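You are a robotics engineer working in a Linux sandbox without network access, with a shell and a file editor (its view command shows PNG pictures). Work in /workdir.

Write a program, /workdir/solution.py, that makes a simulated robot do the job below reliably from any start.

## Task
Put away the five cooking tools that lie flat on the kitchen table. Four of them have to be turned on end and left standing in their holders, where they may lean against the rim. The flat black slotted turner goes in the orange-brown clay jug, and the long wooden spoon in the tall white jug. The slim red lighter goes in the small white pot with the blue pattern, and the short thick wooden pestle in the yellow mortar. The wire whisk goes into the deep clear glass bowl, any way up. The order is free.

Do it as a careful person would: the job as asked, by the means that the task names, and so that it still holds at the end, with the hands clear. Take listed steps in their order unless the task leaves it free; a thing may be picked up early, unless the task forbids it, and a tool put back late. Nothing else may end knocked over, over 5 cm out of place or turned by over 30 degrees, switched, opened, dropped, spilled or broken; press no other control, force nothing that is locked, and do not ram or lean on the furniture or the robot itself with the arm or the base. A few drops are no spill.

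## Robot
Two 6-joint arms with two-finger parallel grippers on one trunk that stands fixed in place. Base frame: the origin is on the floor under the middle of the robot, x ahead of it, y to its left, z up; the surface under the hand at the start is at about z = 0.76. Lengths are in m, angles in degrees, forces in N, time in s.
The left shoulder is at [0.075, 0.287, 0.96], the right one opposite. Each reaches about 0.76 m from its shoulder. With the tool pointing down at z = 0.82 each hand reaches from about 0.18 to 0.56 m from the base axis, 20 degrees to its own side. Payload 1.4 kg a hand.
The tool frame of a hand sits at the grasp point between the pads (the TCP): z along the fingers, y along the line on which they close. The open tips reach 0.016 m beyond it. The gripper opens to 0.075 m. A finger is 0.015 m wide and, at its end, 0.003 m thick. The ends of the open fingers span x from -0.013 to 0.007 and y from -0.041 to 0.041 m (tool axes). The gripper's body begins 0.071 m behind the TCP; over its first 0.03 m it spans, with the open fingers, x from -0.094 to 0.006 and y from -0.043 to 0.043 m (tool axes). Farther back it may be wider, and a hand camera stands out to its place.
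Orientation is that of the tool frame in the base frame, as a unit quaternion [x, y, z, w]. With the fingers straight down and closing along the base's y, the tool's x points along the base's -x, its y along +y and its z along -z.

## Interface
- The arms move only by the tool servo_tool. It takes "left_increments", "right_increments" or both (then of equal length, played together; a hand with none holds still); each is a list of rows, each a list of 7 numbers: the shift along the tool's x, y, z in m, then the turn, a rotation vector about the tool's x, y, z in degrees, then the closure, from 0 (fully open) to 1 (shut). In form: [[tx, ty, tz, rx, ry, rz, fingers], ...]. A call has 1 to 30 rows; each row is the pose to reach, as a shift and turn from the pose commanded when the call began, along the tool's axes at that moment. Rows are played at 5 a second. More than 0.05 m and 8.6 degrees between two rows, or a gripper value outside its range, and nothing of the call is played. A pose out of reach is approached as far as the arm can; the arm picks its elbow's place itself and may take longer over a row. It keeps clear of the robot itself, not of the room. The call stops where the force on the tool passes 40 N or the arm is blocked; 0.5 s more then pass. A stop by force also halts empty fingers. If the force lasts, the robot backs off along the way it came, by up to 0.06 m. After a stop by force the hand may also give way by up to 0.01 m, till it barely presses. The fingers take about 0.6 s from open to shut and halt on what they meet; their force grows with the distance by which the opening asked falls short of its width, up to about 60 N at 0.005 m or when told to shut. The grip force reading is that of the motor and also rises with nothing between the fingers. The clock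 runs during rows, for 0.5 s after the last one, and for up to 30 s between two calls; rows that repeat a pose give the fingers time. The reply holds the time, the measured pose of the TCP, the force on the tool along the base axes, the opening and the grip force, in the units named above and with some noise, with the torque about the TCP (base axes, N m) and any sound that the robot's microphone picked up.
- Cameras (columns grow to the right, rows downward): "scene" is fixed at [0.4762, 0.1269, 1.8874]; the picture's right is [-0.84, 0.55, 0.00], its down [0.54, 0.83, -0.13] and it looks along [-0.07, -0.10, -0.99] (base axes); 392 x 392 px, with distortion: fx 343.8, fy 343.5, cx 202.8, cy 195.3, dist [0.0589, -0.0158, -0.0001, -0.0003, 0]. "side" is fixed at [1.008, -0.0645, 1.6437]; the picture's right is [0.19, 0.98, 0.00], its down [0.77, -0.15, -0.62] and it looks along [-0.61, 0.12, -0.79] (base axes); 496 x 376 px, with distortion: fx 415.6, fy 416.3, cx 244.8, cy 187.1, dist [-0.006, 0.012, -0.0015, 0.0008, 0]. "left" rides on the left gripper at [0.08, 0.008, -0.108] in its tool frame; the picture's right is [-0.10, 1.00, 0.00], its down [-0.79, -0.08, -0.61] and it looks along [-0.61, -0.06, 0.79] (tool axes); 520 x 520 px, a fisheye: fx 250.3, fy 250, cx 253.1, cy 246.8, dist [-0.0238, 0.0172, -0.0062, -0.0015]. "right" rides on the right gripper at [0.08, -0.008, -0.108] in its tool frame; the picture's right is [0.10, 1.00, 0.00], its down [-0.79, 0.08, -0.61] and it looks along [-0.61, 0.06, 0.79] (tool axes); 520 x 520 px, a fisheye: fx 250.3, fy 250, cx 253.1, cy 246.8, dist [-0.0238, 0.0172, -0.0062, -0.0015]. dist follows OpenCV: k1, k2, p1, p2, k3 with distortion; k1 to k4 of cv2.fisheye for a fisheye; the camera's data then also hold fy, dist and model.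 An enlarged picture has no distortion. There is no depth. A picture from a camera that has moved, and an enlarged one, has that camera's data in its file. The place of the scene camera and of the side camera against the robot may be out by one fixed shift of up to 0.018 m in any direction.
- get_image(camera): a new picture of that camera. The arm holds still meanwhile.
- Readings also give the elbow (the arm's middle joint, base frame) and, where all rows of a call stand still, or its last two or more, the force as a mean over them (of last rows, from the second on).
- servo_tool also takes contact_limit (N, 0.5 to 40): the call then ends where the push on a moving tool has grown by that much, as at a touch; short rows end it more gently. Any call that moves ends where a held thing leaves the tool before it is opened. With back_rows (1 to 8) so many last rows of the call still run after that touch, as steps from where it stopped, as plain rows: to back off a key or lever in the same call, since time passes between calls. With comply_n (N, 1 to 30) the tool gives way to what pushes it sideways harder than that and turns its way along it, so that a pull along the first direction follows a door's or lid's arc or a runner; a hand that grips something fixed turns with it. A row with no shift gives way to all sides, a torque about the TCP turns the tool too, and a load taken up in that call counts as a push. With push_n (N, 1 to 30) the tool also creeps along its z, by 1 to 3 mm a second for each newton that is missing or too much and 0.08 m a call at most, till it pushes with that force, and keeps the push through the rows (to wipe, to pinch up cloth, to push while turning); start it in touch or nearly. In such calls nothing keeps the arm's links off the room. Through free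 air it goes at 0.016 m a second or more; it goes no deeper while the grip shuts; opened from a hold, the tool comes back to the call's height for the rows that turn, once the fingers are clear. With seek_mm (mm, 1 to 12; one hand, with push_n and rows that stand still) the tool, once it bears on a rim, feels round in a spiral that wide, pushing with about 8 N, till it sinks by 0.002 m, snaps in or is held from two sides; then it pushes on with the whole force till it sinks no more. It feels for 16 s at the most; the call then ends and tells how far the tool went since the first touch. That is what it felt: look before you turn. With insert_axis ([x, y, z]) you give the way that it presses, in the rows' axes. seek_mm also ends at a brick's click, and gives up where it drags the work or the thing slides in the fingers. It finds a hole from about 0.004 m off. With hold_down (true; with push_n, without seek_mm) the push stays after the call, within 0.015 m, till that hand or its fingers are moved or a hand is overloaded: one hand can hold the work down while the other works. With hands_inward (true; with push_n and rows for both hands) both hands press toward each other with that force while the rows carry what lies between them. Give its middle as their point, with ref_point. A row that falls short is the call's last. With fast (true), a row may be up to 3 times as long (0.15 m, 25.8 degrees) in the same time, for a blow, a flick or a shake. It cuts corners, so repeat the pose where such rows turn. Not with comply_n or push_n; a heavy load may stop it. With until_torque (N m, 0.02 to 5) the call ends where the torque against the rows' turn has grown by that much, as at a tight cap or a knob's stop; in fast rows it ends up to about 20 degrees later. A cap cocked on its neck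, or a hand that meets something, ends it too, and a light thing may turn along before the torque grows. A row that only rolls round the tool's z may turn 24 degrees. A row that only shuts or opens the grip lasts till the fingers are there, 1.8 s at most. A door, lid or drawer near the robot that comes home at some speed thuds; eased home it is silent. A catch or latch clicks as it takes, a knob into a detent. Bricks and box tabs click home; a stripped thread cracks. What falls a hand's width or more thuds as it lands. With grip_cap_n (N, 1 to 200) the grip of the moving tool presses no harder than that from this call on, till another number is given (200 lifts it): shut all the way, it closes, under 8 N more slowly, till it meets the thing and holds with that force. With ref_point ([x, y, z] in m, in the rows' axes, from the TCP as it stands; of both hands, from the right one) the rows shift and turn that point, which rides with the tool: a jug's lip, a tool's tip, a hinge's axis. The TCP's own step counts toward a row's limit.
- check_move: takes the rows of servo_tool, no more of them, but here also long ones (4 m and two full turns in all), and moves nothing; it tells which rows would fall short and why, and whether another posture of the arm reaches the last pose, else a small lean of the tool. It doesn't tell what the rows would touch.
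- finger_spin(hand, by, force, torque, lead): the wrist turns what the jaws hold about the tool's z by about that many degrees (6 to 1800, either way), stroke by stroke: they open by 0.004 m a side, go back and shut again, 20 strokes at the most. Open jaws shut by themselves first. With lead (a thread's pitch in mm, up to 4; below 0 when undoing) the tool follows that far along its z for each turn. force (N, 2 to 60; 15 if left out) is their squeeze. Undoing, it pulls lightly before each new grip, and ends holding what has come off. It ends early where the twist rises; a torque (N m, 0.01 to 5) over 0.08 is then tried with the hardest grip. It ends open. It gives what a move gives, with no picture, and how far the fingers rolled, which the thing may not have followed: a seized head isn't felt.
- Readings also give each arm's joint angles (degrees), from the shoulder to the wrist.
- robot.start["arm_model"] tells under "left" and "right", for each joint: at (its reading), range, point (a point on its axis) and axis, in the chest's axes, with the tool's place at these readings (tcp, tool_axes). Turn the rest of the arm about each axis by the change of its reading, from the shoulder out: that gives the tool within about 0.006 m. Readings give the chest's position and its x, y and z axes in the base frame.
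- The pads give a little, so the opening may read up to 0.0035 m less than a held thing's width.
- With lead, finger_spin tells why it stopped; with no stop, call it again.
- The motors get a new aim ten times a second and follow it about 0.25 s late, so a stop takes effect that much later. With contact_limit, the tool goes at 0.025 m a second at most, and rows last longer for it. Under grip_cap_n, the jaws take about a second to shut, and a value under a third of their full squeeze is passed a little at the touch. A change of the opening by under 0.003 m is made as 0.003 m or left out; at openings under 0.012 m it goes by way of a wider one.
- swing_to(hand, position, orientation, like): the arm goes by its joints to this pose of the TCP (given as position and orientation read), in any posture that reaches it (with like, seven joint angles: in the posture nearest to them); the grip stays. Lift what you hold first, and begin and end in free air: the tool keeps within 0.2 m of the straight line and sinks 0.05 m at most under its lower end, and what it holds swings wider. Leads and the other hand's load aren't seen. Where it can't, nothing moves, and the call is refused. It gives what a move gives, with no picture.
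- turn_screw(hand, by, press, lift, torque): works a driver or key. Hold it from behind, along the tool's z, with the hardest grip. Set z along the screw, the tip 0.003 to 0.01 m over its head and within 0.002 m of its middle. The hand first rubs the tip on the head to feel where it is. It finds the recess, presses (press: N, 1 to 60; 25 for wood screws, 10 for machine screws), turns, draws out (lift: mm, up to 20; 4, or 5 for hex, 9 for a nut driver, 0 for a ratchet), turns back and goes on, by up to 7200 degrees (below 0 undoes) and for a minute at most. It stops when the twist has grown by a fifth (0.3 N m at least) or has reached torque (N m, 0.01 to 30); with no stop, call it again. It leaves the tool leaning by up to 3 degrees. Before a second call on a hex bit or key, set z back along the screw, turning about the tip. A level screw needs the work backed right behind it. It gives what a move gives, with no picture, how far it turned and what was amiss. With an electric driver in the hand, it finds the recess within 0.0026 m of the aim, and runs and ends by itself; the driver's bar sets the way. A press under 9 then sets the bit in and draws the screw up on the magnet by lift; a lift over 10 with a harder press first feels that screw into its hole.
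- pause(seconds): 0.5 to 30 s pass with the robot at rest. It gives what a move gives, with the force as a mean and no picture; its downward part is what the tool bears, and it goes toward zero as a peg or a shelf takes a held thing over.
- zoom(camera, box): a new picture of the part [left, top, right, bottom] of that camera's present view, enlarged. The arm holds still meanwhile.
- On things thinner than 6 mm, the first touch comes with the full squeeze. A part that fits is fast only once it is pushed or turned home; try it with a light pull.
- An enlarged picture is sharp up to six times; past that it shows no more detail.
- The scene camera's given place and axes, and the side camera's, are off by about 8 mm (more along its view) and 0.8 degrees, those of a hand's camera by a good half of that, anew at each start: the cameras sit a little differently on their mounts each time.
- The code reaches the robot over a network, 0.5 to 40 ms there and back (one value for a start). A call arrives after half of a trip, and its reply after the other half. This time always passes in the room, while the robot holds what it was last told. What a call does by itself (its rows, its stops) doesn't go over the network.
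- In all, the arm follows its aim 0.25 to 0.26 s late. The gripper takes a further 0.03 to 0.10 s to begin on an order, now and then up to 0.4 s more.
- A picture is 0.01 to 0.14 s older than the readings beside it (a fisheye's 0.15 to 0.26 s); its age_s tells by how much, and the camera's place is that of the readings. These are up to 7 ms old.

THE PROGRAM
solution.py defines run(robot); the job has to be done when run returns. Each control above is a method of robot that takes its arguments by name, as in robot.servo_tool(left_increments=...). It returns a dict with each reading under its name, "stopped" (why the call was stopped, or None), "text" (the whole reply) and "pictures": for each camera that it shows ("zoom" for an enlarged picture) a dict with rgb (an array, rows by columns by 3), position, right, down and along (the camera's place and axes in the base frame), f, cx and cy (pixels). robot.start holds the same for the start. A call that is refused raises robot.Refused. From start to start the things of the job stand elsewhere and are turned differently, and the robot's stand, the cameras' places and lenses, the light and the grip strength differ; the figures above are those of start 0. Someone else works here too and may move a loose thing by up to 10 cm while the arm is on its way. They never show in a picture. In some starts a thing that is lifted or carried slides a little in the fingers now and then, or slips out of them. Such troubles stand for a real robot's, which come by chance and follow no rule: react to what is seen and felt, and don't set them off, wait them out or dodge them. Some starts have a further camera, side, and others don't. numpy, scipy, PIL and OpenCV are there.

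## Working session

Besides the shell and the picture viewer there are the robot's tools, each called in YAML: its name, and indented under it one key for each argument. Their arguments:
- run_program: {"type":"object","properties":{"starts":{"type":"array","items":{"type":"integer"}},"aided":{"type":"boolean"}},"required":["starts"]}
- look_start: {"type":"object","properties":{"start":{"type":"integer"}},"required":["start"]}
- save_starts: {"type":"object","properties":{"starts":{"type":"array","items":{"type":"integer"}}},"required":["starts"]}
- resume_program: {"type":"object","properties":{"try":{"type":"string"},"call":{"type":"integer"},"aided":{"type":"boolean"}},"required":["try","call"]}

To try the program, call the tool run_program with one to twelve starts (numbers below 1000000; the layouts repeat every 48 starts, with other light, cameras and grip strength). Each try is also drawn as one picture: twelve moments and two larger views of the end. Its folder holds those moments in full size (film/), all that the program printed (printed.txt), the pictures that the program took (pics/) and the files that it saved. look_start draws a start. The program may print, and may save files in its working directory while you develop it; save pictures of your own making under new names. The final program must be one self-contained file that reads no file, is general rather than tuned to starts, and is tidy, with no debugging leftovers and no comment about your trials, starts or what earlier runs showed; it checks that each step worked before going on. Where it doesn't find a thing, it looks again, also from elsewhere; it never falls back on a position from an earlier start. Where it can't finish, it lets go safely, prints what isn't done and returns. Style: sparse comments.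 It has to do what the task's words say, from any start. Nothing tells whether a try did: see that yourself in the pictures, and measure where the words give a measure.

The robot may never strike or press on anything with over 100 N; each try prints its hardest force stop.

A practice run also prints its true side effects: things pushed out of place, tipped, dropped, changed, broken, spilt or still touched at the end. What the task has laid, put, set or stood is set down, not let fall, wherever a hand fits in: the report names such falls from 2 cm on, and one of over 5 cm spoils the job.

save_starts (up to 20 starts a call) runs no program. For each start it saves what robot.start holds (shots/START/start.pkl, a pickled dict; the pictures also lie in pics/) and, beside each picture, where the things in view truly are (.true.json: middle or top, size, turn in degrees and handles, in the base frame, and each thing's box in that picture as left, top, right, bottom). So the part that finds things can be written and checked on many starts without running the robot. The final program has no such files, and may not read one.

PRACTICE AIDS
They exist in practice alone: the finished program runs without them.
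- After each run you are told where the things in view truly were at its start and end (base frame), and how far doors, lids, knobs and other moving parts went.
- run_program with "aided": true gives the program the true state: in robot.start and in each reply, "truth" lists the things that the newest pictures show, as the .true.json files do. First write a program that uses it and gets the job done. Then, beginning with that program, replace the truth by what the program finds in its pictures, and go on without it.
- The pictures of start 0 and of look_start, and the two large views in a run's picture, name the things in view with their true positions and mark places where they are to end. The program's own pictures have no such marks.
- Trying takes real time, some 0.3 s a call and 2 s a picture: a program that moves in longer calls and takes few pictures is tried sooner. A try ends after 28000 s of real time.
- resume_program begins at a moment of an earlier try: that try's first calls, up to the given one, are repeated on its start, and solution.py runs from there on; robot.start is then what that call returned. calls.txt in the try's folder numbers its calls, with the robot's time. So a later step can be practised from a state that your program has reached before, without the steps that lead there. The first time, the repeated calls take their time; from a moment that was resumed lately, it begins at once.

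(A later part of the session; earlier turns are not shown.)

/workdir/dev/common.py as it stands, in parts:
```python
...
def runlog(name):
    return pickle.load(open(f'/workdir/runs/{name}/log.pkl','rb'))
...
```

```bash
cd /workdir/dev; cat dv.py common.py t24.py t25.py t26.py forces.py; ls /workdir /workdir/runs /workdir/shots | head -120
```

```text
from common import *
import time
for f in sorted(glob.glob('/workdir/dev/src/*.py')): exec(compile(open(f).read(),f,'exec'))
np.set_printoptions(precision=2,suppress=True,linewidth=200)
def true_world(i):
    T=truth(i%48)
    if i%48+48<60: T={**truth(i%48+48),**T}
    W={}
    for n,k,add in [('clay jug','clay jug_goal',90),('white jug','milk jug_goal',0),('pot','lighter pot_goal',0),('mortar','mortar_goal',0)]:
        if k in T: W[n]=Vessel(n,pose(np.r_[T[k]['top'][:2],TABLE],turn(np.radians(T[k]['yaw']+add)*UP)))
    if 'white jug' not in W and 'milk jug' in T:
        t=T['milk jug']; a=np.radians(t['yaw']); W['white jug']=Vessel('white jug',pose(np.r_[t['centre'][:2],TABLE]-0.013*level(a),turn(a*UP)))
    W['bowl']=Vessel('bowl',pose(np.r_[T['glass bowl']['centre'][:2],TABLE]))
    for n,k,add in [('turner','turner',0),('spoon','wooden spoon',0),('whisk','whisk',0),('pestle','pestle',-90),('lighter','lighter',-90)]:
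        t=T[k]; R=turn([0,0,np.radians(t['yaw']+add+(180 if n=='pestle' and t['tilt']>90 else 0))])
        W[n]=Tool(n,pose(np.r_[t['centre'][:2],TABLE+(0.004 if n=='pestle' and t['centre'][2]>0.78 else 0)]-R[:,0]*TOOLS[n][-1,0]/2,R))
    return W
def rgb(v): return np.clip(np.exp(v.log)-25,0,255).astype(np.uint8)
def draw(v,P,im=None,k=2,col=(0,255,0)):
    if im is None: im=cv2.resize(rgb(v),None,fx=k,fy=k,interpolation=cv2.INTER_CUBIC)
    for u in v.project(P): 
        if np.abs(u).max()<5000: cv2.circle(im,tuple(int(x) for x in np.round((u+0.5)*k-0.5)),1,col,-1)
    return im
RUNS=[f'006_start{i}' for i in [97,102,105,106,108,109,136,137,138,140,141,143]]+[f'005_start{i}' for i in (0,3,4,5)]
class Replay:
    """feeds recorded survey pictures"""
    def __init__(s,run):
        s.start,s.log=runlog(run); s.rig=Rig(s)
    def zoom(s,**k): return s.cur
    get_image=zoom
    def pause(s,**k): return s.rig.reply
    def views(s,tags=('tile','side','calib')):
        F=[];H=[]
        for n,t,k,o in s.log:
            s.cur=o
            if n=='servo_tool': s.rig.reply=o
            elif t in tags and n=='zoom': F.append(s.rig.zoom(k['camera'],np.array([.5,0,.8]),.5)); F[-1].cam=k['camera']
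            elif t in tags and n=='get_image' and k['camera'] in('left','right'): H.append(s.rig.hand_view(s.rig.arms[k['camera']=='right']))
        return F,H
import pickle, json, numpy as np, cv2, glob
def load(i):
    return pickle.load(open(f'/workdir/shots/{i}/start.pkl','rb'))
def truth(i):
    T={}
    for f in glob.glob(f'/workdir/shots/{i}/pics/*.true.json'):
        for t in json.load(open(f))['things']:
            n=t['name']+('' if 'centre' in t else '_goal')
            T[n]=t
    return T
def grid(ims,cols):
    h=max(i.shape[0] for i in ims); w=max(i.shape[1] for i in ims)
    rows=(len(ims)+cols-1)//cols
    G=np.zeros((rows*h,cols*w,3),np.uint8)
    for k,i in enumerate(ims):
        r,c=divmod(k,cols); G[r*h:r*h+i.shape[0],c*w:c*w+i.shape[1]]=i
    return G
def save(name,rgb): cv2.imwrite('/workdir/view/'+name,rgb[...,::-1])
from scipy.spatial.transform import Rotation as Rot
from scipy.optimize import least_squares
def camR(c): return np.array([c['right'],c['down'],c['along']],float).T
def proj(c,P,R=None,p=None):
    R=camR(c) if R is None else R; p=np.array(c['position']) if p is None else p
    q=(np.asarray(P,float)-p)@R
    m=c.get('model'); d=c.get('dist')
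    if m=='fisheye':
        r=np.hypot(q[...,0],q[...,1])+1e-12; th=np.arctan2(r,q[...,2]); t2=th*th
        s=th*(1+t2*(d[0]+t2*(d[1]+t2*(d[2]+t2*d[3]))))/r
        x,y=q[...,0]*s,q[...,1]*s
    else:
        x,y=q[...,0]/q[...,2],q[...,1]/q[...,2]
        if m=='radial':
            r2=x*x+y*y; k=1+r2*(d[0]+r2*(d[1]+r2*d[4]))
            x,y=x*k+2*d[2]*x*y+d[3]*(r2+2*x*x), y*k+d[2]*(r2+2*y*y)+2*d[3]*x*y
    return np.stack([c['cx']+c['f']*x,c['cy']+c.get('fy',c['f'])*y],-1)
def corners(t):
    s=np.array(t['size'])/2
    C=np.array([[a,b,c] for a in(-1,1) for b in(-1,1) for c in(-1,1)])*s
    return Rot.from_euler('z',t['yaw'],degrees=True).apply(C)+t['centre']
def boxpose(c,things,verbose=False):
    th=[t for t in things if 'box' in t and t.get('tilt')==0]
    H,W=c['rgb'].shape[:2]
    def res(x):
        R=Rot.from_rotvec(x[:3]).as_matrix()@camR(c); p=np.array(c['position'])+x[3:]
        o=[]
        for t in th:
            uv=proj(c,corners(t),R,p); b=np.r_[uv.min(0),uv.max(0)]
            ok=(np.array(t['box'])>0)&(np.array(t['box'])<[W-1,H-1,W-1,H-1])
            o+=list((b-t['box'])[ok])
        return np.r_[o,x[3:]/0.02]
    r=least_squares(res,np.zeros(6),loss='soft_l1')
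    return r.x,r.fun[:-3],len(th)
def runlog(name):
    return pickle.load(open(f'/workdir/runs/{name}/log.pkl','rb'))
def pic(o): return list(o['pictures'].values())[0]
def ortho(cams,z,x0,x1,y0,y1,res):
    X,Y=np.meshgrid(np.arange(x0,x1,res),np.arange(y0,y1,res),indexing='ij')
    P=np.stack([X,Y,0*X+z],-1); acc=0; W=1e-6
    for c in cams:
        uv=proj(c,P).astype(np.float32); h,w=c['rgb'].shape[:2]
        wt=np.clip(np.minimum(np.minimum(uv[...,0],w-1-uv[...,0]),np.minimum(uv[...,1],h-1-uv[...,1])),0,30)[...,None]
        acc=acc+wt*cv2.remap(c['rgb'],uv[...,0],uv[...,1],cv2.INTER_LINEAR); W=W+wt
    return (acc/W).astype(np.uint8)
from t22 import *
class FT:
    def __init__(s,W): s.x=min(W['turner'].balls()[0][:,0].min(),W['spoon'].balls()[0][:,0].min(),W['pestle'].balls()[0][:,0].min())-0.02
    def inset(s,p): return np.minimum(p[...,0]-s.x,0.46-p[...,1])
    def bare(s,p): return s.inset(p)
if __name__=='__main__':
  for i in range(int(sys.argv[1]),48,2):
    W=world(i); o=f'{i:2d}'; t0=time.time(); tb=FT(W)
    for n in HOLDERS:
        for rep in range(3):
            Ps=[Planner(a,list(W.values()),tb) for a in rig.arms]; holder=W[HOLDERS[n][0]]
            p=plan_for(W[n],holder,Ps)
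            if p.arm is None or p.cost==np.inf: o+=f' {n[:3]} NONE'; break
            o+=f' {n[:3]} {p.arm.name[0]}{p.cost:.1f}'+f'(s{p.grip[0]*1000:.0f},t{np.degrees(p.grip[1]):.0f},r{np.degrees(p.grip[2]):.0f})'+('>' if p.stand is None else '' if p.stand.foot==0 else '^')
            if p.stand is None: W[n]=W[n].moved(p.shift@W[n].M); continue
            P=Ps[p.arm.name=='right']; pl=P.placings(W[n],holder,p.stand)
            load=W[n].moved(inverse(grip_poses(W[n],p.grip)[0][0])@W[n].M)
            W[n]=W[n].moved(pl[0][P.rate_placings(load,pl).argmin()]); break
    print(o,round(time.time()-t0),flush=True)
from dv import *
s=load(0); m=s['arm_model']['left']
print(np.array(m['point'])*1000, m['axis'], m['tcp'], m['tool_axes'], m['at'])
ims=[]
for run,ks in [('007_start35',[55,56,72,73,283,284,120,121]),('007_start27',[124,125,91,92])]:
    R=Replay(run); rig=R.rig
    for k,(n,t,kw,o) in enumerate(R.log,1):
        if 'left_position' in o: rig.reply=o
        if k in ks:
            R.cur=o; v=rig.zoom(kw['camera'],np.array([.5,0,.8]),.5)
            im=cv2.resize(rgb(v),None,fx=1.3,fy=1.3,interpolation=cv2.INTER_CUBIC)
            im=(255*(im/255.)**0.6).astype(np.uint8)
            for c,r in zip(*v.screens):
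                u=(v.project(c)+.5)*1.3-.5; rr=r*v.f[0]/dot(c-v.eye,v.M[:3,2])*1.3
                if r>0.025: cv2.circle(im,tuple(int(x) for x in u),int(rr),(0,255,0),1)
            ims.append(im[:,:510])
save('c.png',grid(ims,4))
from rp import *
import sys,pickle
run=sys.argv[1]; DEV['out']='/tmp/'+run; os.makedirs(DEV['out'],exist_ok=True)
P=Play(run); job=Job(Recorder(P)); job.survey()
print({k:e.x*np.r_[[57.3]*3,[1000]*3] for k,(l,e) in job.rig.fixed.items()})
st=dict(known={n:t.M for n,t in job.known.items()},cups=[c.M for c in job.cups],fixed={k:e.x for k,(l,e) in job.rig.fixed.items()},arms=[(a.offsets.x,a.shift.x,a.seat.x,a.mount) for a in job.rig.arms],table=job.table.__dict__,k=P.k,scores=job.scores)
pickle.dump(st,open(DEV['out']+'/state.pkl','wb'))
from common import *
import sys
s,l=runlog(sys.argv[1]); a,b=int(sys.argv[2]),int(sys.argv[3])
np.set_printoptions(precision=1,suppress=True,linewidth=200)
for k,(n,t,kw,o) in enumerate(l,1):
    if a<=k<=b and 'left_position' in o:
        h=[x[:-11] for x in kw if x.endswith('increments')]
        if h: hand=h[0]; r=np.array(kw[hand+'_increments']); d=f'{len(r)} rows {r[-1,:3]*1000} {r[-1,3:6]} g{r[-1,6]:.2f}'
        else: d=n
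        try: print(k,hand,d,'| p',np.array(o[hand+'_position'])*1000,'F',o[hand+'_ft_force'],'q',o[hand+'_joint angles'],'open',o[hand+'_opening'],o[hand+'_finger_force'],o['stopped'],[x for x in o['text'].split('\n') if not x.startswith(('left','right','time','chest'))])
        except NameError: pass
/workdir:
dev
pics
runs
shots
solution.py
start0
view

/workdir/runs:
004_start0
005_start0
005_start3
005_start4
005_start5
006_start102
006_start105
006_start106
006_start108
006_start109
006_start136
006_start137
006_start138
006_start140
006_start141
006_start143
006_start97
007_start27
007_start35
008_start27

/workdir/shots:
0
1
10
11
12
13
14
15
16
17
18
19
2
20
21
22
23
24
25
26
27
28
29
3
30
31
32
33
34
35
36
37
38
39
4
40
41
42
43
44
45
46
47
48
49
5
50
51
52
53
54
55
56
57
58
59
6
7
8
9
```

View /workdir/start0/pics/000_side.png

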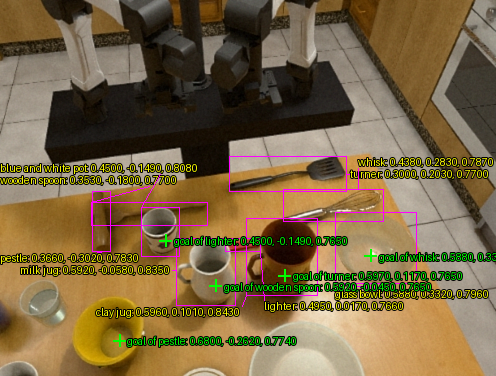

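```bash
cd /workdir/dev; export OMP_NUM_THREADS=1; cat t22.py | head -30; python3 t25.py; (python3 t24.py 0 > /tmp/p0.txt & python3 t24.py 1 > /tmp/p1.txt; wait); sort -n /tmp/p0.txt /tmp/p1.txt
```

```text
from dv import *
import sys
class Fake:
    def __init__(s): s.start=load(0)
rig=Rig(Fake())
rig.reply=dict(rig.reply)
def setq(a,q):
    M=a.chain.forward(np.array(q,float))[0]; rig.reply[a.name+'_position']=M[:3,3]; rig.reply[a.name+'_orientation']=Rot.from_matrix(M[:3,:3]).as_quat()
for a in rig.arms: setq(a,PARK)
def world(i):
    W=true_world(i)
    if 'white jug' not in W: W['white jug']=Vessel('white jug',pose((W['clay jug'].M[:3,3]+W['mortar'].M[:3,3])/2+[0,0.02,0]))
    W['cup']=Vessel('cup',pose(W['mortar'].M[:3,3]+([-0.06,-0.14,0] if i!=41 else [-.04,-.17,0])))
    return W
if __name__=='__main__':
  for i in range(int(sys.argv[1]),48,2):
    W=world(i); o=f'{i:2d}'; t0=time.time()
    for n in ['pestle','spoon','turner','whisk','lighter']:
        res=[]
        for a in rig.arms:
            P=Planner(a,list(W.values())); tool=W[n]; holder=W[HOLDERS[n][0]]
            for si,stand in enumerate(STANDS[n]):
                G,gc=P.grips(tool,stand[4],0.024); pl=P.placings(tool,holder,stand); best=np.inf; bk=None
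                for k in np.argsort(gc)[:40]:
                    if gc[k]>=best: break
                    M,A,c=P.put(tool.moved(inverse(G[k])@tool.M),holder,stand,pl)
                    if c+gc[k]<best: best=c+gc[k]; bk=gc[k]
                res.append((best,gc.min() if len(gc) else np.inf))
        o+=f' {n[:3]} '+' '.join((f'{c:4.1f}' if c<np.inf else '   g' if g==np.inf else '   p') for c,g in res)+' |'
        if n=='pestle': del W[n]
[[ 60.  300.  -40.9]
 [ 75.  286.8   0. ]
 [ 75.  286.8   0. ]
 [116.2 250.5 258.2]
 [302.4  86.6 303.8]
 [332.4  60.2 230. ]
 [302.8  86.  194.5]] [[0.0, 0.0, -1.0], [0.6607, 0.7507, 0.0], [0.0, 0.0, 0.0], [0.6607, 0.7507, 0.0], [0.6607, 0.7507, 0.0], [0.7507, -0.6607, 0.0059], [0.0008, 0.0098, 1.0]] [0.2587, 0.0848, 0.0635] [[-1.0, 0.0029, 0.0007], [0.0029, 0.9999, -0.0098], [-0.0008, -0.0098, -1.0]] [41.35, 12.0, 0.0, 81.36, 86.3, 89.55, 41.18]
 0 pes r4.4(s145,t-20,r-16) whi l0.8(s90,t-20,r0) lig l5.7(s35,t20,r0)> lig l0.6(s118,t0,r0) spo r0.0(s185,t0,r0) tur l0.1(s195,t0,r0) 3
 1 pes r5.6(s40,t0,r0)^ whi l2.9(s90,t0,r-16) lig l11.5(s14,t30,r8)^ spo r0.0(s185,t0,r0) tur l0.2(s195,t-10,r0) 2
 2 pes r4.1(s145,t-20,r-16) whi l1.2(s105,t10,r8) lig l6.5(s75,t30,r0)> lig l0.8(s118,t0,r0) spo r0.0(s185,t0,r0) tur l0.0(s195,t0,r0) 3
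 3 pes r2.0(s145,t0,r8) whi l1.4(s90,t0,r0) lig l7.5(s75,t20,r0)> lig l0.7(s118,t0,r0) spo r0.0(s185,t0,r0) tur l0.1(s195,t0,r0) 3
 4 pes r4.4(s145,t-20,r-16) whi l0.4(s105,t-20,r0) lig l4.9(s55,t20,r0)> lig l0.6(s118,t0,r0) spo r0.1(s185,t-10,r0) tur l0.1(s195,t0,r0) 3
 5 pes r4.2(s145,t-30,r-8) whi l2.1(s90,t0,r0) lig l9.1(s105,t40,r0)> lig l0.6(s118,t0,r0) spo r0.0(s185,t0,r0) tur l0.0(s195,t0,r0) 3
 6 pes r5.7(s40,t0,r0)^ whi l2.1(s90,t0,r0) lig r7.8(s55,t-30,r0)> lig l0.9(s118,t0,r0) spo r0.3(s185,t-20,r0) tur l0.2(s195,t0,r0) 4
 7 pes r4.3(s145,t-20,r-16) whi l3.1(s90,t10,r16) lig l7.3(s14,t30,r0)^ spo r0.3(s185,t-20,r0) tur l0.3(s205,t0,r0) 2
 8 pes r4.3(s145,t-30,r-8) whi l1.3(s90,t0,r-8) lig l9.6(s14,t30,r0)^ spo r0.0(s185,t0,r0) tur l0.2(s195,t0,r0) 2
 9 pes r5.0(s145,t-10,r16) whi l2.8(s90,t10,r0) lig r11.2(s118,t-30,r8) spo r0.0(s185,t0,r0) tur l0.3(s205,t0,r0) 3
10 pes r4.2(s145,t-20,r-16) whi l2.5(s90,t10,r16) lig l6.8(s75,t40,r0)> lig l0.8(s118,t0,r0) spo r0.2(s185,t0,r0) tur l0.2(s195,t0,r0) 3
11 pes r4.1(s145,t-20,r-16) whi l3.2(s105,t0,r8) lig l5.7(s14,t30,r0)^ spo r0.0(s185,t0,r0) tur l0.2(s195,t0,r0) 3
12 pes r4.7(s145,t-20,r0) whi l4.4(s105,t0,r-8) lig l11.5(s14,t30,r8)^ spo r2.6(s198,t-10,r8) tur l0.2(s195,t-10,r0) 3
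13 pes r4.1(s145,t-30,r-8) whi l3.1(s70,t0,r0)^ lig r6.8(s118,t0,r0) spo r0.5(s185,t-20,r0) tur l0.3(s195,t-10,r0) 3
14 pes r4.5(s145,t-30,r-8) whi l1.4(s90,t0,r-8) lig l6.4(s14,t30,r0)^ spo r0.1(s185,t-10,r0) tur l0.1(s195,t0,r0) 3
15 pes r4.1(s145,t-20,r-16) whi l1.0(s105,t-10,r0) lig l4.9(s55,t20,r0)> lig l0.6(s118,t0,r0) spo r0.0(s185,t0,r0) tur l0.1(s195,t0,r0) 3
16 pes r4.0(s145,t-20,r-16) whi l3.1(s70,t-10,r0)^ lig l7.9(s14,t30,r0)^ spo r0.7(s185,t0,r0) tur l0.0(s195,t0,r0) 3
17 pes r3.8(s145,t-20,r-16) whi l1.9(s105,t10,r16) lig r10.7(s118,t-20,r8) spo r0.2(s185,t-10,r0) tur l0.1(s195,t0,r0) 2
18 pes r5.1(s145,t-40,r-8) whi l2.8(s105,t0,r8) lig l8.2(s14,t30,r0)^ spo r0.3(s185,t-20,r0) tur l0.4(s205,t0,r0) 4
19 pes r4.0(s145,t-20,r0) whi l0.9(s105,t10,r8) lig l11.1(s105,t30,r8)> lig l0.7(s118,t0,r0) spo r0.0(s185,t0,r0) tur l0.0(s195,t0,r0) 3
20 pes r5.6(s40,t0,r0)^ whi l3.2(s70,t-10,r0)^ lig l6.7(s14,t30,r0)^ spo r0.0(s185,t0,r0) tur l0.1(s195,t0,r0) 3
21 pes r4.1(s145,t-20,r-16) whi l0.6(s90,t0,r-8) lig l5.2(s14,t20,r0)^ spo r0.1(s185,t-10,r0) tur l0.2(s195,t0,r0) 2
22 pes r4.6(s145,t-30,r-8) whi l1.4(s90,t0,r8) lig l9.6(s14,t30,r0)^ spo r0.0(s185,t0,r0) tur l0.2(s195,t-10,r0) 3
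23 pes r5.5(s40,t0,r0)^ whi l1.3(s105,t10,r-8) lig l10.5(s55,t20,r8)> lig l0.7(s118,t0,r0) spo r0.0(s185,t0,r0) tur l0.0(s195,t0,r0) 3
24 pes r4.1(s145,t-20,r-16) whi l0.3(s105,t10,r0) lig l10.8(s75,t20,r8)> lig l0.6(s118,t0,r0) spo r0.0(s185,t0,r0) tur l0.0(s195,t0,r0) 3
25 pes r4.1(s145,t-20,r-16) whi l0.7(s105,t-20,r-8) lig l5.5(s55,t20,r0)> lig l1.2(s118,t-10,r0) spo r0.0(s185,t0,r0) tur l0.1(s195,t0,r0) 3
26 pes r4.3(s145,t-20,r-16) whi l1.1(s105,t10,r8) lig l9.8(s55,t20,r8)> lig l0.6(s118,t0,r0) spo r0.1(s185,t0,r0) tur l0.1(s195,t0,r0) 2
27 pes r4.2(s145,t-20,r-16) whi l1.4(s90,t0,r-8) lig l5.2(s55,t10,r0)> lig l0.7(s118,t0,r0) spo r0.1(s185,t-10,r0) tur l0.1(s195,t0,r0) 3
28 pes r4.2(s145,t-20,r-16) whi l2.4(s105,t-20,r0) lig l8.9(s14,t20,r8)^ spo r0.1(s185,t-10,r0) tur l0.3(s195,t-10,r0) 2
29 pes r4.1(s145,t-20,r-16) whi l1.4(s90,t0,r0) lig l5.5(s35,t10,r0)> lig l0.7(s118,t0,r0) spo r0.0(s185,t0,r0) tur l0.0(s195,t0,r0) 3
30 pes r3.8(s145,t-20,r-16) whi l2.2(s90,t0,r0) lig l6.4(s55,t40,r0)> lig l0.8(s118,t0,r0) spo r0.0(s185,t0,r0) tur l0.1(s195,t0,r0) 3
31 pes r4.0(s145,t-30,r-8) whi l1.3(s105,t-20,r-8) lig l8.3(s14,t30,r0)^ spo r0.1(s185,t-10,r0) tur l0.2(s195,t0,r0) 2
32 pes r4.1(s145,t-20,r-16) whi l2.3(s90,t0,r0) lig r9.2(s118,t-40,r0) spo r0.1(s185,t-10,r0) tur l0.0(s195,t0,r0) 2
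33 pes r4.2(s145,t-20,r-16) whi l0.7(s105,t-20,r-8) lig l11.1(s55,t20,r8)> lig l1.0(s118,t0,r0) spo r0.0(s185,t0,r0) tur l0.1(s195,t0,r0) 2
34 pes r4.1(s145,t-30,r-8) whi l1.5(s90,t10,r-8) lig r7.7(s118,t-30,r0) spo r0.0(s185,t0,r0) tur l0.2(s195,t0,r0) 3
35 pes r4.1(s145,t-20,r-16) whi l2.1(s90,t-10,r16) lig l4.4(s14,t20,r0)^ spo r0.1(s185,t-10,r0) tur l0.1(s195,t0,r0) 1
36 pes r4.0(s145,t-20,r-16) whi l0.7(s90,t0,r8) lig l5.1(s55,t20,r0)> lig l0.7(s118,t0,r0) spo r0.0(s185,t0,r0) tur l0.1(s195,t0,r0) 3
37 pes r4.1(s145,t-20,r-16) whi l1.3(s90,t0,r0) lig r7.5(s35,t-20,r0)> lig r0.9(s118,t-10,r0) spo r0.0(s185,t0,r0) tur l0.0(s195,t0,r0) 3
38 pes r4.2(s145,t-30,r-8) whi l1.0(s90,t0,r0) lig l6.2(s14,t30,r0)^ spo r0.1(s185,t0,r0) tur l0.2(s195,t0,r0) 3
39 pes r5.5(s40,t0,r0)^ whi l3.0(s70,t0,r0)^ lig l10.3(s55,t20,r8)> lig l0.8(s118,t0,r0) spo r0.1(s185,t0,r0) tur l0.2(s195,t0,r0) 3
40 pes r4.3(s145,t-30,r-8) whi l3.1(s70,t0,r0)^ lig r13.6(s118,t-40,r8) spo r0.1(s185,t0,r0) tur l0.2(s195,t-10,r0) 2
41 pes r0.8(s115,t-10,r8) whi l0.7(s105,t10,r8) lig l5.4(s35,t10,r0)> lig l0.7(s118,t0,r0) spo r0.0(s185,t0,r0) tur l0.0(s195,t0,r0) 3
42 pes r5.0(s145,t-20,r-16) whi l3.4(s70,t-20,r0)^ lig l12.7(s105,t30,r8)> lig l0.7(s118,t0,r0) spo r0.1(s185,t10,r0) tur l0.1(s195,t0,r0) 3
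43 pes r4.0(s145,t-30,r-8) whi l3.0(s105,t0,r8) lig r6.9(s118,t-10,r0) spo r0.4(s185,t-20,r0) tur l0.0(s195,t0,r0) 3
44 pes r4.3(s145,t-20,r-16) whi l0.9(s105,t10,r8) lig l7.4(s55,t20,r0)> lig l0.7(s118,t0,r0) spo r0.3(s185,t0,r0) tur l0.0(s195,t0,r0) 3
45 pes r6.6(s145,t-30,r-16) whi l1.5(s105,t-20,r8) lig r5.7(s55,t-40,r0)> lig l0.7(s118,t0,r0) spo r1.3(s198,t-20,r0) tur l0.3(s195,t-10,r0) 4
46 pes r5.3(s145,t-20,r-16) whi l2.2(s105,t10,r8) lig l6.6(s14,t30,r0)^ spo r0.1(s185,t-10,r0) tur l0.3(s195,t-10,r0) 3
47 pes r4.2(s145,t-30,r-8) whi l3.1(s70,t-10,r0)^ lig l10.7(s105,t40,r0)> lig l2.3(s14,t0,r0)^ spo r0.0(s185,t0,r0) tur l0.2(s195,t0,r0) 3
```

View /workdir/view/c.png

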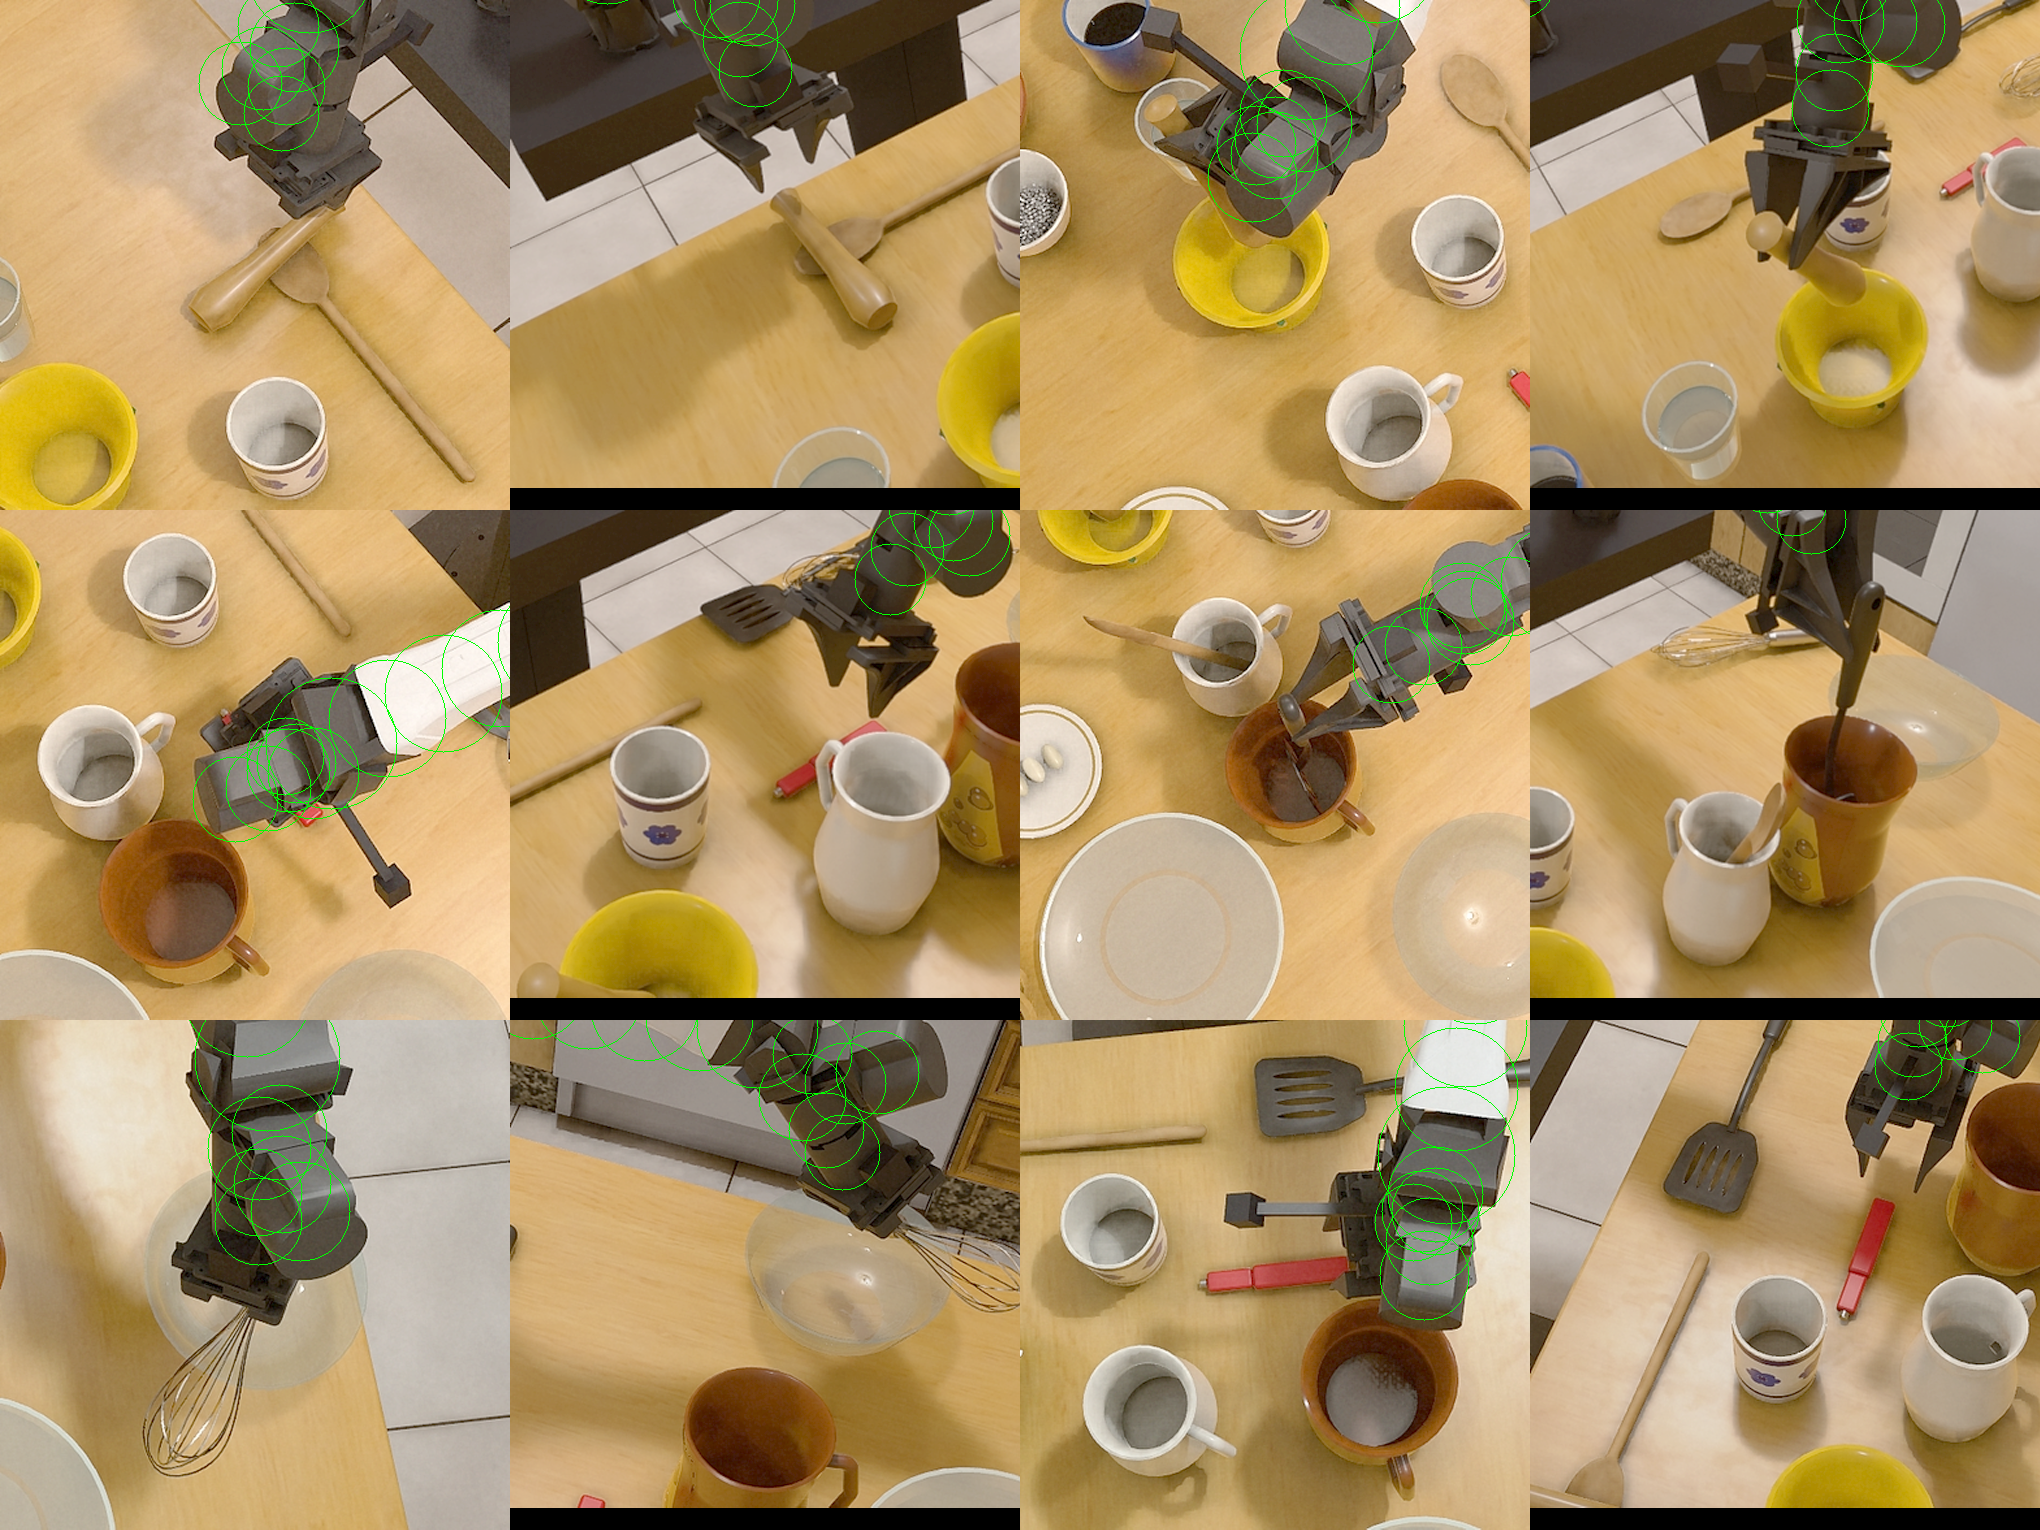

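```bash
cd /workdir/dev; cat x1.py; cut -c1-200 ../runs/008_start27/printed.txt | head -60; python3 - <<'E'
from common import *
s,l=runlog('007_start35')
for k in (56,73,121):
    o=l[k-1][3]
    print([t for t in o['truth'] if t['name'] in('pestle','turner')])
E
```

```text
def plain_run(robot):
    rig = Rig(robot)
    L, R = rig.arms
    for cam in rig.fixed:
        v = rig.zoom(cam, np.array([0.45, 0.18, 0.95]), 0.5)
    for q in [(-10, -10, 110, 40, 15, -40)]:
        R.follow([np.array(q)])
        rig.hand_view(R)
Traceback (most recent call last):
  File "solution.py", line 1457, in run
    plain_run(recorder)
    ~~~~~~~~~^^^^^^^^^^
  File "solution.py", line 1467, in plain_run
    rig = Rig(robot)
  File "solution.py", line 833, in __init__
    self.arms = [Arm(self, name) for name in ("left", "right")]
                 ~~~^^^^^^^^^^^^
  File "solution.py", line 748, in __init__
    self.mount = inverse(self.reading) @ Lens(start["pictures"][name]).given
                                              ~~~~~~~~~~~~~~~~~^^^^^^
KeyError: 'left'

#0 c0 end
[{'name': 'pestle', 'centre': [0.366, -0.252, 0.783], 'size': [0.038, 0.038, 0.17], 'yaw': -84.0, 'tilt': 87, 'foot_top_z': [0.753, 0.812]}, {'name': 'turner', 'centre': [0.285, 0.26, 0.77], 'size': [0.327, 0.077, 0.019], 'yaw': -89.0, 'tilt': 0, 'foot_top_z': [0.76, 0.779], 'handles': [[0.283, 0.365, 0.769]]}]
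[{'name': 'pestle', 'centre': [0.603, -0.231, 0.965], 'size': [0.038, 0.038, 0.17], 'yaw': 50.0, 'tilt': 26, 'foot_top_z': [0.876, 1.053]}, {'name': 'turner', 'centre': [0.285, 0.26, 0.77], 'size': [0.327, 0.077, 0.019], 'yaw': -89.0, 'tilt': 0, 'foot_top_z': [0.76, 0.779], 'handles': [[0.283, 0.365, 0.769]]}]
[{'name': 'pestle', 'centre': [0.614, -0.254, 0.858], 'size': [0.038, 0.038, 0.17], 'yaw': 66.0, 'tilt': 27, 'foot_top_z': [0.771, 0.945]}, {'name': 'turner', 'centre': [0.285, 0.26, 0.77], 'size': [0.327, 0.077, 0.019], 'yaw': -89.0, 'tilt': 0, 'foot_top_z': [0.76, 0.779], 'handles': [[0.283, 0.365, 0.769]]}]
```

```bash
cd /workdir/dev; cut -c1-230 ../runs/007_start35/printed.txt | sed -n 20,90p; python3 - <<'E'
from common import *
s,l=runlog('007_start35')
seen=set()
for k,(n,t,kw,o) in enumerate(l,1):
    for t in o.get('truth') or []:
        if t['name'] in('turner','wooden spoon','lighter','whisk') and 'centre' in t and t['centre'][2]>0.84:
            key=(t['name'],round(t['tilt']/15))
            if key not in seen: seen.add(key); print(k,t)
E
```

```text
#60 c93 bias right [ 0.036 -0.604 -0.168 -1.837  0.992 -2.208]
#60 c93 track pestle 0.102 () [pestle mid [ 0.374 -0.254  0.785] x [-0.998 -0.061 -0.011] err [ 8 -2  2] true yaw -84.0 tilt 87]
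#62 c93 at grip [2.759 0.483 1.743]
#63 c93 shut 0.023 0.023
#66 c94 bias right [-0.12  -0.492 -0.02  -0.14   1.41  -1.713]
#68 c94 gauge (0.255 237) [-0.9 -8.1 -0.7 10.7  1.6  0. ] [pestle mid [ 0.301 -0.26   0.838] x [-0.987 -0.047  0.154] err [-61  -6   4] true yaw -84.0 tilt 85]
#68 c94 placing 0.003
#71 c95 bias right [-0.965 -0.095  0.568  0.767  2.661 -1.596]
#73 c95 gauge (0.230 265) [ -2.2   3.2   2.  -27.    0.7  -4.4] [pestle mid [ 0.605 -0.253  0.983] x [ 0.033 -0.423  0.906] err [  2 -22  18] true yaw 50.0 tilt 26]
#73 c96 track mortar 0.237 (0.234 0.092 0.016) [mortar mid [ 0.614 -0.211  0.846] x [0.994 0.112 0.   ]]
#78 c96 bias right [-0.8  0.2  0.2 -0.1  1.9 -4.2]
#78 c96 gauge (0.023 31) [ -4.6   3.    1.2 -16.3   0.5   4.6] [pestle mid [ 0.605 -0.252  0.949] x [ 0.022 -0.404  0.914] err [ -6 -16  33] true yaw 54.0 tilt 23]
#80 c96 at floor [-0.018  1.015  2.066]
#82 c96 bias right [-0.5 -0.1  0.3 -0.9  3.  -3.8]
#89 c97 bias right [-0.758  0.51   0.017 -0.437 -0.961 -2.658]
#91 c97 standing (0.266 185) [pestle mid [ 0.606 -0.211  0.765] x [ 0.026 -0.386  0.922] err [ -8  43 -93] true yaw 66.0 tilt 27]
#100 c98 review morta=0.294 clay =0.410 turne=0.466 light=0.343 whisk=0.323 white=0.369 pot=0.224 bowl=0.231 spoon=0.151 pestl=0.125
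#100 c98 plan whisk 3.759 left [0.07  0.175 0.14  1.    0.   ] (289 -50 25 (62) (70 90 50) 3)
#104 c99 bias left [ 0.759  0.045 -0.079  2.43   1.989 -0.52 ]
#106 c101 track whisk 0.030 (0.285 0.274 0.193) [whisk mid [0.437 0.3   0.78 ] x [-0.013 -1.     0.001] err [ 93 -13   6] true yaw -109.0 tilt 168]
the whisk has been moved
#115 c102 review morta=0.297 clay =0.412 turne=0.468 light=0.343 whisk=0.281 white=0.369 pot=0.225 bowl=0.247 spoon=0.154 pestl=0.111
#115 c103 plan lighter 6.200 left [ 0.035  0.524  0.    -1.     1.   ] None
#119 c104 bias left [ 0.333  0.372 -0.157  0.434  1.154 -2.155]
#121 c105 track lighter 0.210 (0.162 0.142 0.137) [lighter mid [0.496 0.056 0.767] x [-0.025 -1.    -0.001] err [  1 -11   1] true yaw 0.0 tilt 90]
#125 c106 bias left [ 0.106  0.008  0.344 -1.647  0.288 -1.713]
#125 c106 track lighter 0.391 () [lighter mid [0.496 0.056 0.767] x [-0.027 -1.    -0.001] err [  1 -11   1] true yaw 0.0 tilt 90]
#127 c106 at grip [-2.099 -0.243 -0.717]
#128 c106 shut 0.023 0.021
#131 c106 bias left [ 0.4  0.4 -0.   0.1 -3.7 -2.4]
#133 c106 gauge (0.108 192) [ 2.3  8.3  3.6 -1.3  0.4 -6. ] [lighter mid [0.486 0.092 0.814] x [ 0.035 -0.986 -0.164] err [-1 23  6] true yaw 0.0 tilt 91]
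#136 c108 bias left [-0.089 -0.108 -0.095  2.677 -0.969 -2.698]
#136 c108 gauge (0.349 63) [-9.3 -8.2 -3.3 -6.1  1.2  2.2] [lighter mid [0.444 0.045 0.86 ] x [ 0.808 -0.565  0.165] err [-26  14   9] true yaw 55.0 tilt 80]
#143 c108 bias left [-0.337  0.373 -0.379  1.279 -2.378 -1.734]
#145 c109 track lighter 0.330 (0.365 0.363 0.181) [lighter mid [0.475 0.029 0.766] x [ 0.871 -0.491 -0.01 ] err [-3 -7  0] true yaw 59.0 tilt 90]
#146 c110 plan lighter 1.839 right [0.014 0.    0.    1.    1.   ] (132 -3 1 (9) (20 14) 0.700)
#151 c111 bias right [ 0.2 -0.3 -0.6  0.6  3.  -5.5]
#153 c112 track lighter 0.372 (0.358 0.330 0.214) [lighter mid [0.477 0.028 0.766] x [ 0.863 -0.505 -0.007] err [-1 -8  0] true yaw 59.0 tilt 90]
#157 c113 bias right [ 0.2 -0.2 -0.6 -0.1  1.2 -6.4]
#157 c113 track lighter 0.504 () [lighter mid [0.477 0.028 0.766] x [ 0.862 -0.507 -0.006] err [-1 -8  0] true yaw 59.0 tilt 90]
#159 c113 at grip [-0.4  1.6  4.3]
#160 c113 shut 0.023 0.021
#163 c113 bias right [ 0.4 -0.4 -0.3 -2.7  0.9 -4.3]
#165 c113 gauge (0.352 343) [-1.9 -4.6 -0.1 -1.1 -0.2 -3.7] [lighter mid [0.424 0.051 0.81 ] x [ 0.859 -0.508  0.063] err [-49  21  12] true yaw 59.0 tilt 91]
#165 c113 placing 0.954
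#169 c114 bias right [-0.2  0.1 -0.3  4.2  1.8 -2.5]
#171 c114 gauge (0.165 375) [ 2.546  2.866 -0.485  2.367 -0.515  1.082] [lighter mid [ 0.567 -0.476  0.99 ] x [-0.119  0.022 -0.993] err [-7  0 48] true yaw -92.0 tilt 176]
#171 c115 track pot 0.147 (0.166 0.142 0.114) [pot mid [ 0.575 -0.477  0.855] x [ 0.997  0.08  -0.   ]]
#176 c116 bias right [-0.6  0.1 -0.7 -0.7  5.7 -7.9]
#176 c116 gauge (0.403 56) [ 0.4  5.9 -0.1 -6.9 -0.2  3.3] [lighter mid [ 0.565 -0.473  0.92 ] x [-0.049 -0.009 -0.999] err [-12   4  62] true yaw -89.0 tilt 174]
#178 c116 at floor [ 2.  -1.   5.8]
#180 c116 bias right [-0.3  0.2 -0.7  0.7  4.1 -9. ]
#187 c117 bias right [-0.8  0.3 -1.1  0.4  7.4 -7. ]
#189 c117 standing (0.270 151) [lighter mid [ 0.564 -0.479  0.779] x [-0.415 -0.02  -0.91 ] err [-22   3 -42] true yaw -92.0 tilt 145]
#198 c118 review morta=0.292 clay =0.407 turne=0.466 whisk=0.279 white=0.353 pot=0.230 bowl=0.251 spoon=0.148 pestl=0.112 light=0.192
#198 c118 plan spoon 0.085 right [ 0.185 -0.175  0.    -1.     0.   ] (0 -5 1 (7) (185 172 198) 0)
#202 c119 bias right [-0.4  0.   0.1  1.   0.3 -5.6]
#204 c122 track spoon 0.251 (0.239 0.222 0.204) [spoon mid [ 0.357 -0.131  0.769] x [-0.062 -0.998 -0.011] err [ 2 -1  1] true yaw -93.0 tilt 13]
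#208 c122 bias right [-0.4 -0.3  0.   0.4  0.3 -4.4]
#208 c122 track spoon 0.441 () [spoon mid [ 0.359 -0.134  0.769] x [-0.055 -0.998 -0.01 ] err [ 4 -4  1] true yaw -93.0 tilt 13]
#210 c122 at grip [-1.83  -0.421  0.154]
#211 c122 shut 0.010 0.010
#214 c122 bias right [-0.7 -0.5  0.1  4.4 -2.8 -4.5]
#216 c123 gauge (0.319 240) [ 5.9 -2.8  0.1 -1.1  2.5 -7.8] [spoon mid [ 0.351 -0.166  0.824] x [-0.049 -0.998  0.049] err [  4 -35   5] true yaw -92.0 tilt 9]
#216 c123 placing 0.000
#220 c123 bias right [ 0.1  0.1 -0.3  3.1 -0.5  0.2]
#222 c124 gauge (0.190 272) [-5.9  5.9  1.1  6.  -1.1  5.2] [spoon mid [ 0.614 -0.02   1.122] x [0.227 0.078 0.971] err [-3 -9 40] true yaw 15.0 tilt 80]
#222 c124 track white jug 0.260 (0.170 0.134 0.067) [white jug mid [ 0.617 -0.004  0.912] x [-0.999  0.039 -0.   ]]
#227 c125 bias right [ 0.142  0.789 -0.468  0.63   0.582  1.351]
#227 c125 gauge (0.295 20) [ 0.7 -0.1  0.5 -4.5  0.1 -0.2] [spoon mid [ 0.624 -0.009  0.971] x [0.116 0.009 0.993] err [-3 -7 30] true yaw -33.0 tilt 88]
#229 c125 at floor [ 0.242 -0.347  0.831]
134 {'name': 'lighter', 'centre': [0.47, 0.031, 0.851], 'size': [0.022, 0.012, 0.132], 'yaw': 55.0, 'tilt': 80, 'foot_top_z': [0.834, 0.869]}
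166 {'name': 'lighter', 'centre': [0.657, -0.415, 0.998], 'size': [0.022, 0.012, 0.132], 'yaw': -83.0, 'tilt': 167, 'foot_top_z': [0.931, 1.065]}
167 {'name': 'lighter', 'centre': [0.574, -0.476, 0.942], 'size': [0.022, 0.012, 0.132], 'yaw': -92.0, 'tilt': 176, 'foot_top_z': [0.876, 1.009]}
217 {'name': 'wooden spoon', 'centre': [0.505, 0.07, 1.002], 'size': [0.299, 0.048, 0.016], 'yaw': 19.0, 'tilt': 62, 'foot_top_z': [0.866, 1.138], 'handles': [[0.479, 0.061, 0.949]]}
218 {'name': 'wooden spoon', 'centre': [0.617, -0.011, 1.081], 'size': [0.299, 0.048, 0.016], 'yaw': 16.0, 'tilt': 80, 'foot_top_z': [0.933, 1.23], 'handles': [[0.608, -0.013, 1.022]]}
223 {'name': 'wooden spoon', 'centre': [0.629, -0.002, 1.081], 'size': [0.299, 0.048, 0.016], 'yaw': -27.0, 'tilt': 87, 'foot_top_z': [0.93, 1.231], 'handles': [[0.627, 0.0, 1.022]]}
268 {'name': 'turner', 'centre': [0.609, 0.199, 1.151], 'size': [0.327, 0.077, 0.019], 'yaw': -42.0, 'tilt': 92, 'foot_top_z': [0.986, 1.315], 'handles': [[0.606, 0.202, 1.256]]}
286 {'name': 'turner', 'centre': [0.595, 0.137, 0.922], 'size': [0.327, 0.077, 0.019], 'yaw': -11.0, 'tilt': 106, 'foot_top_z': [0.763, 1.081], 'handles': [[0.566, 0.143, 1.023]]}
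292 {'name': 'turner', 'centre': [0.639, 0.272, 0.846], 'size': [0.327, 0.077, 0.019], 'yaw': -110.0, 'tilt': 164, 'foot_top_z': [0.796, 0.896], 'handles': [[0.675, 0.369, 0.868]]}
```

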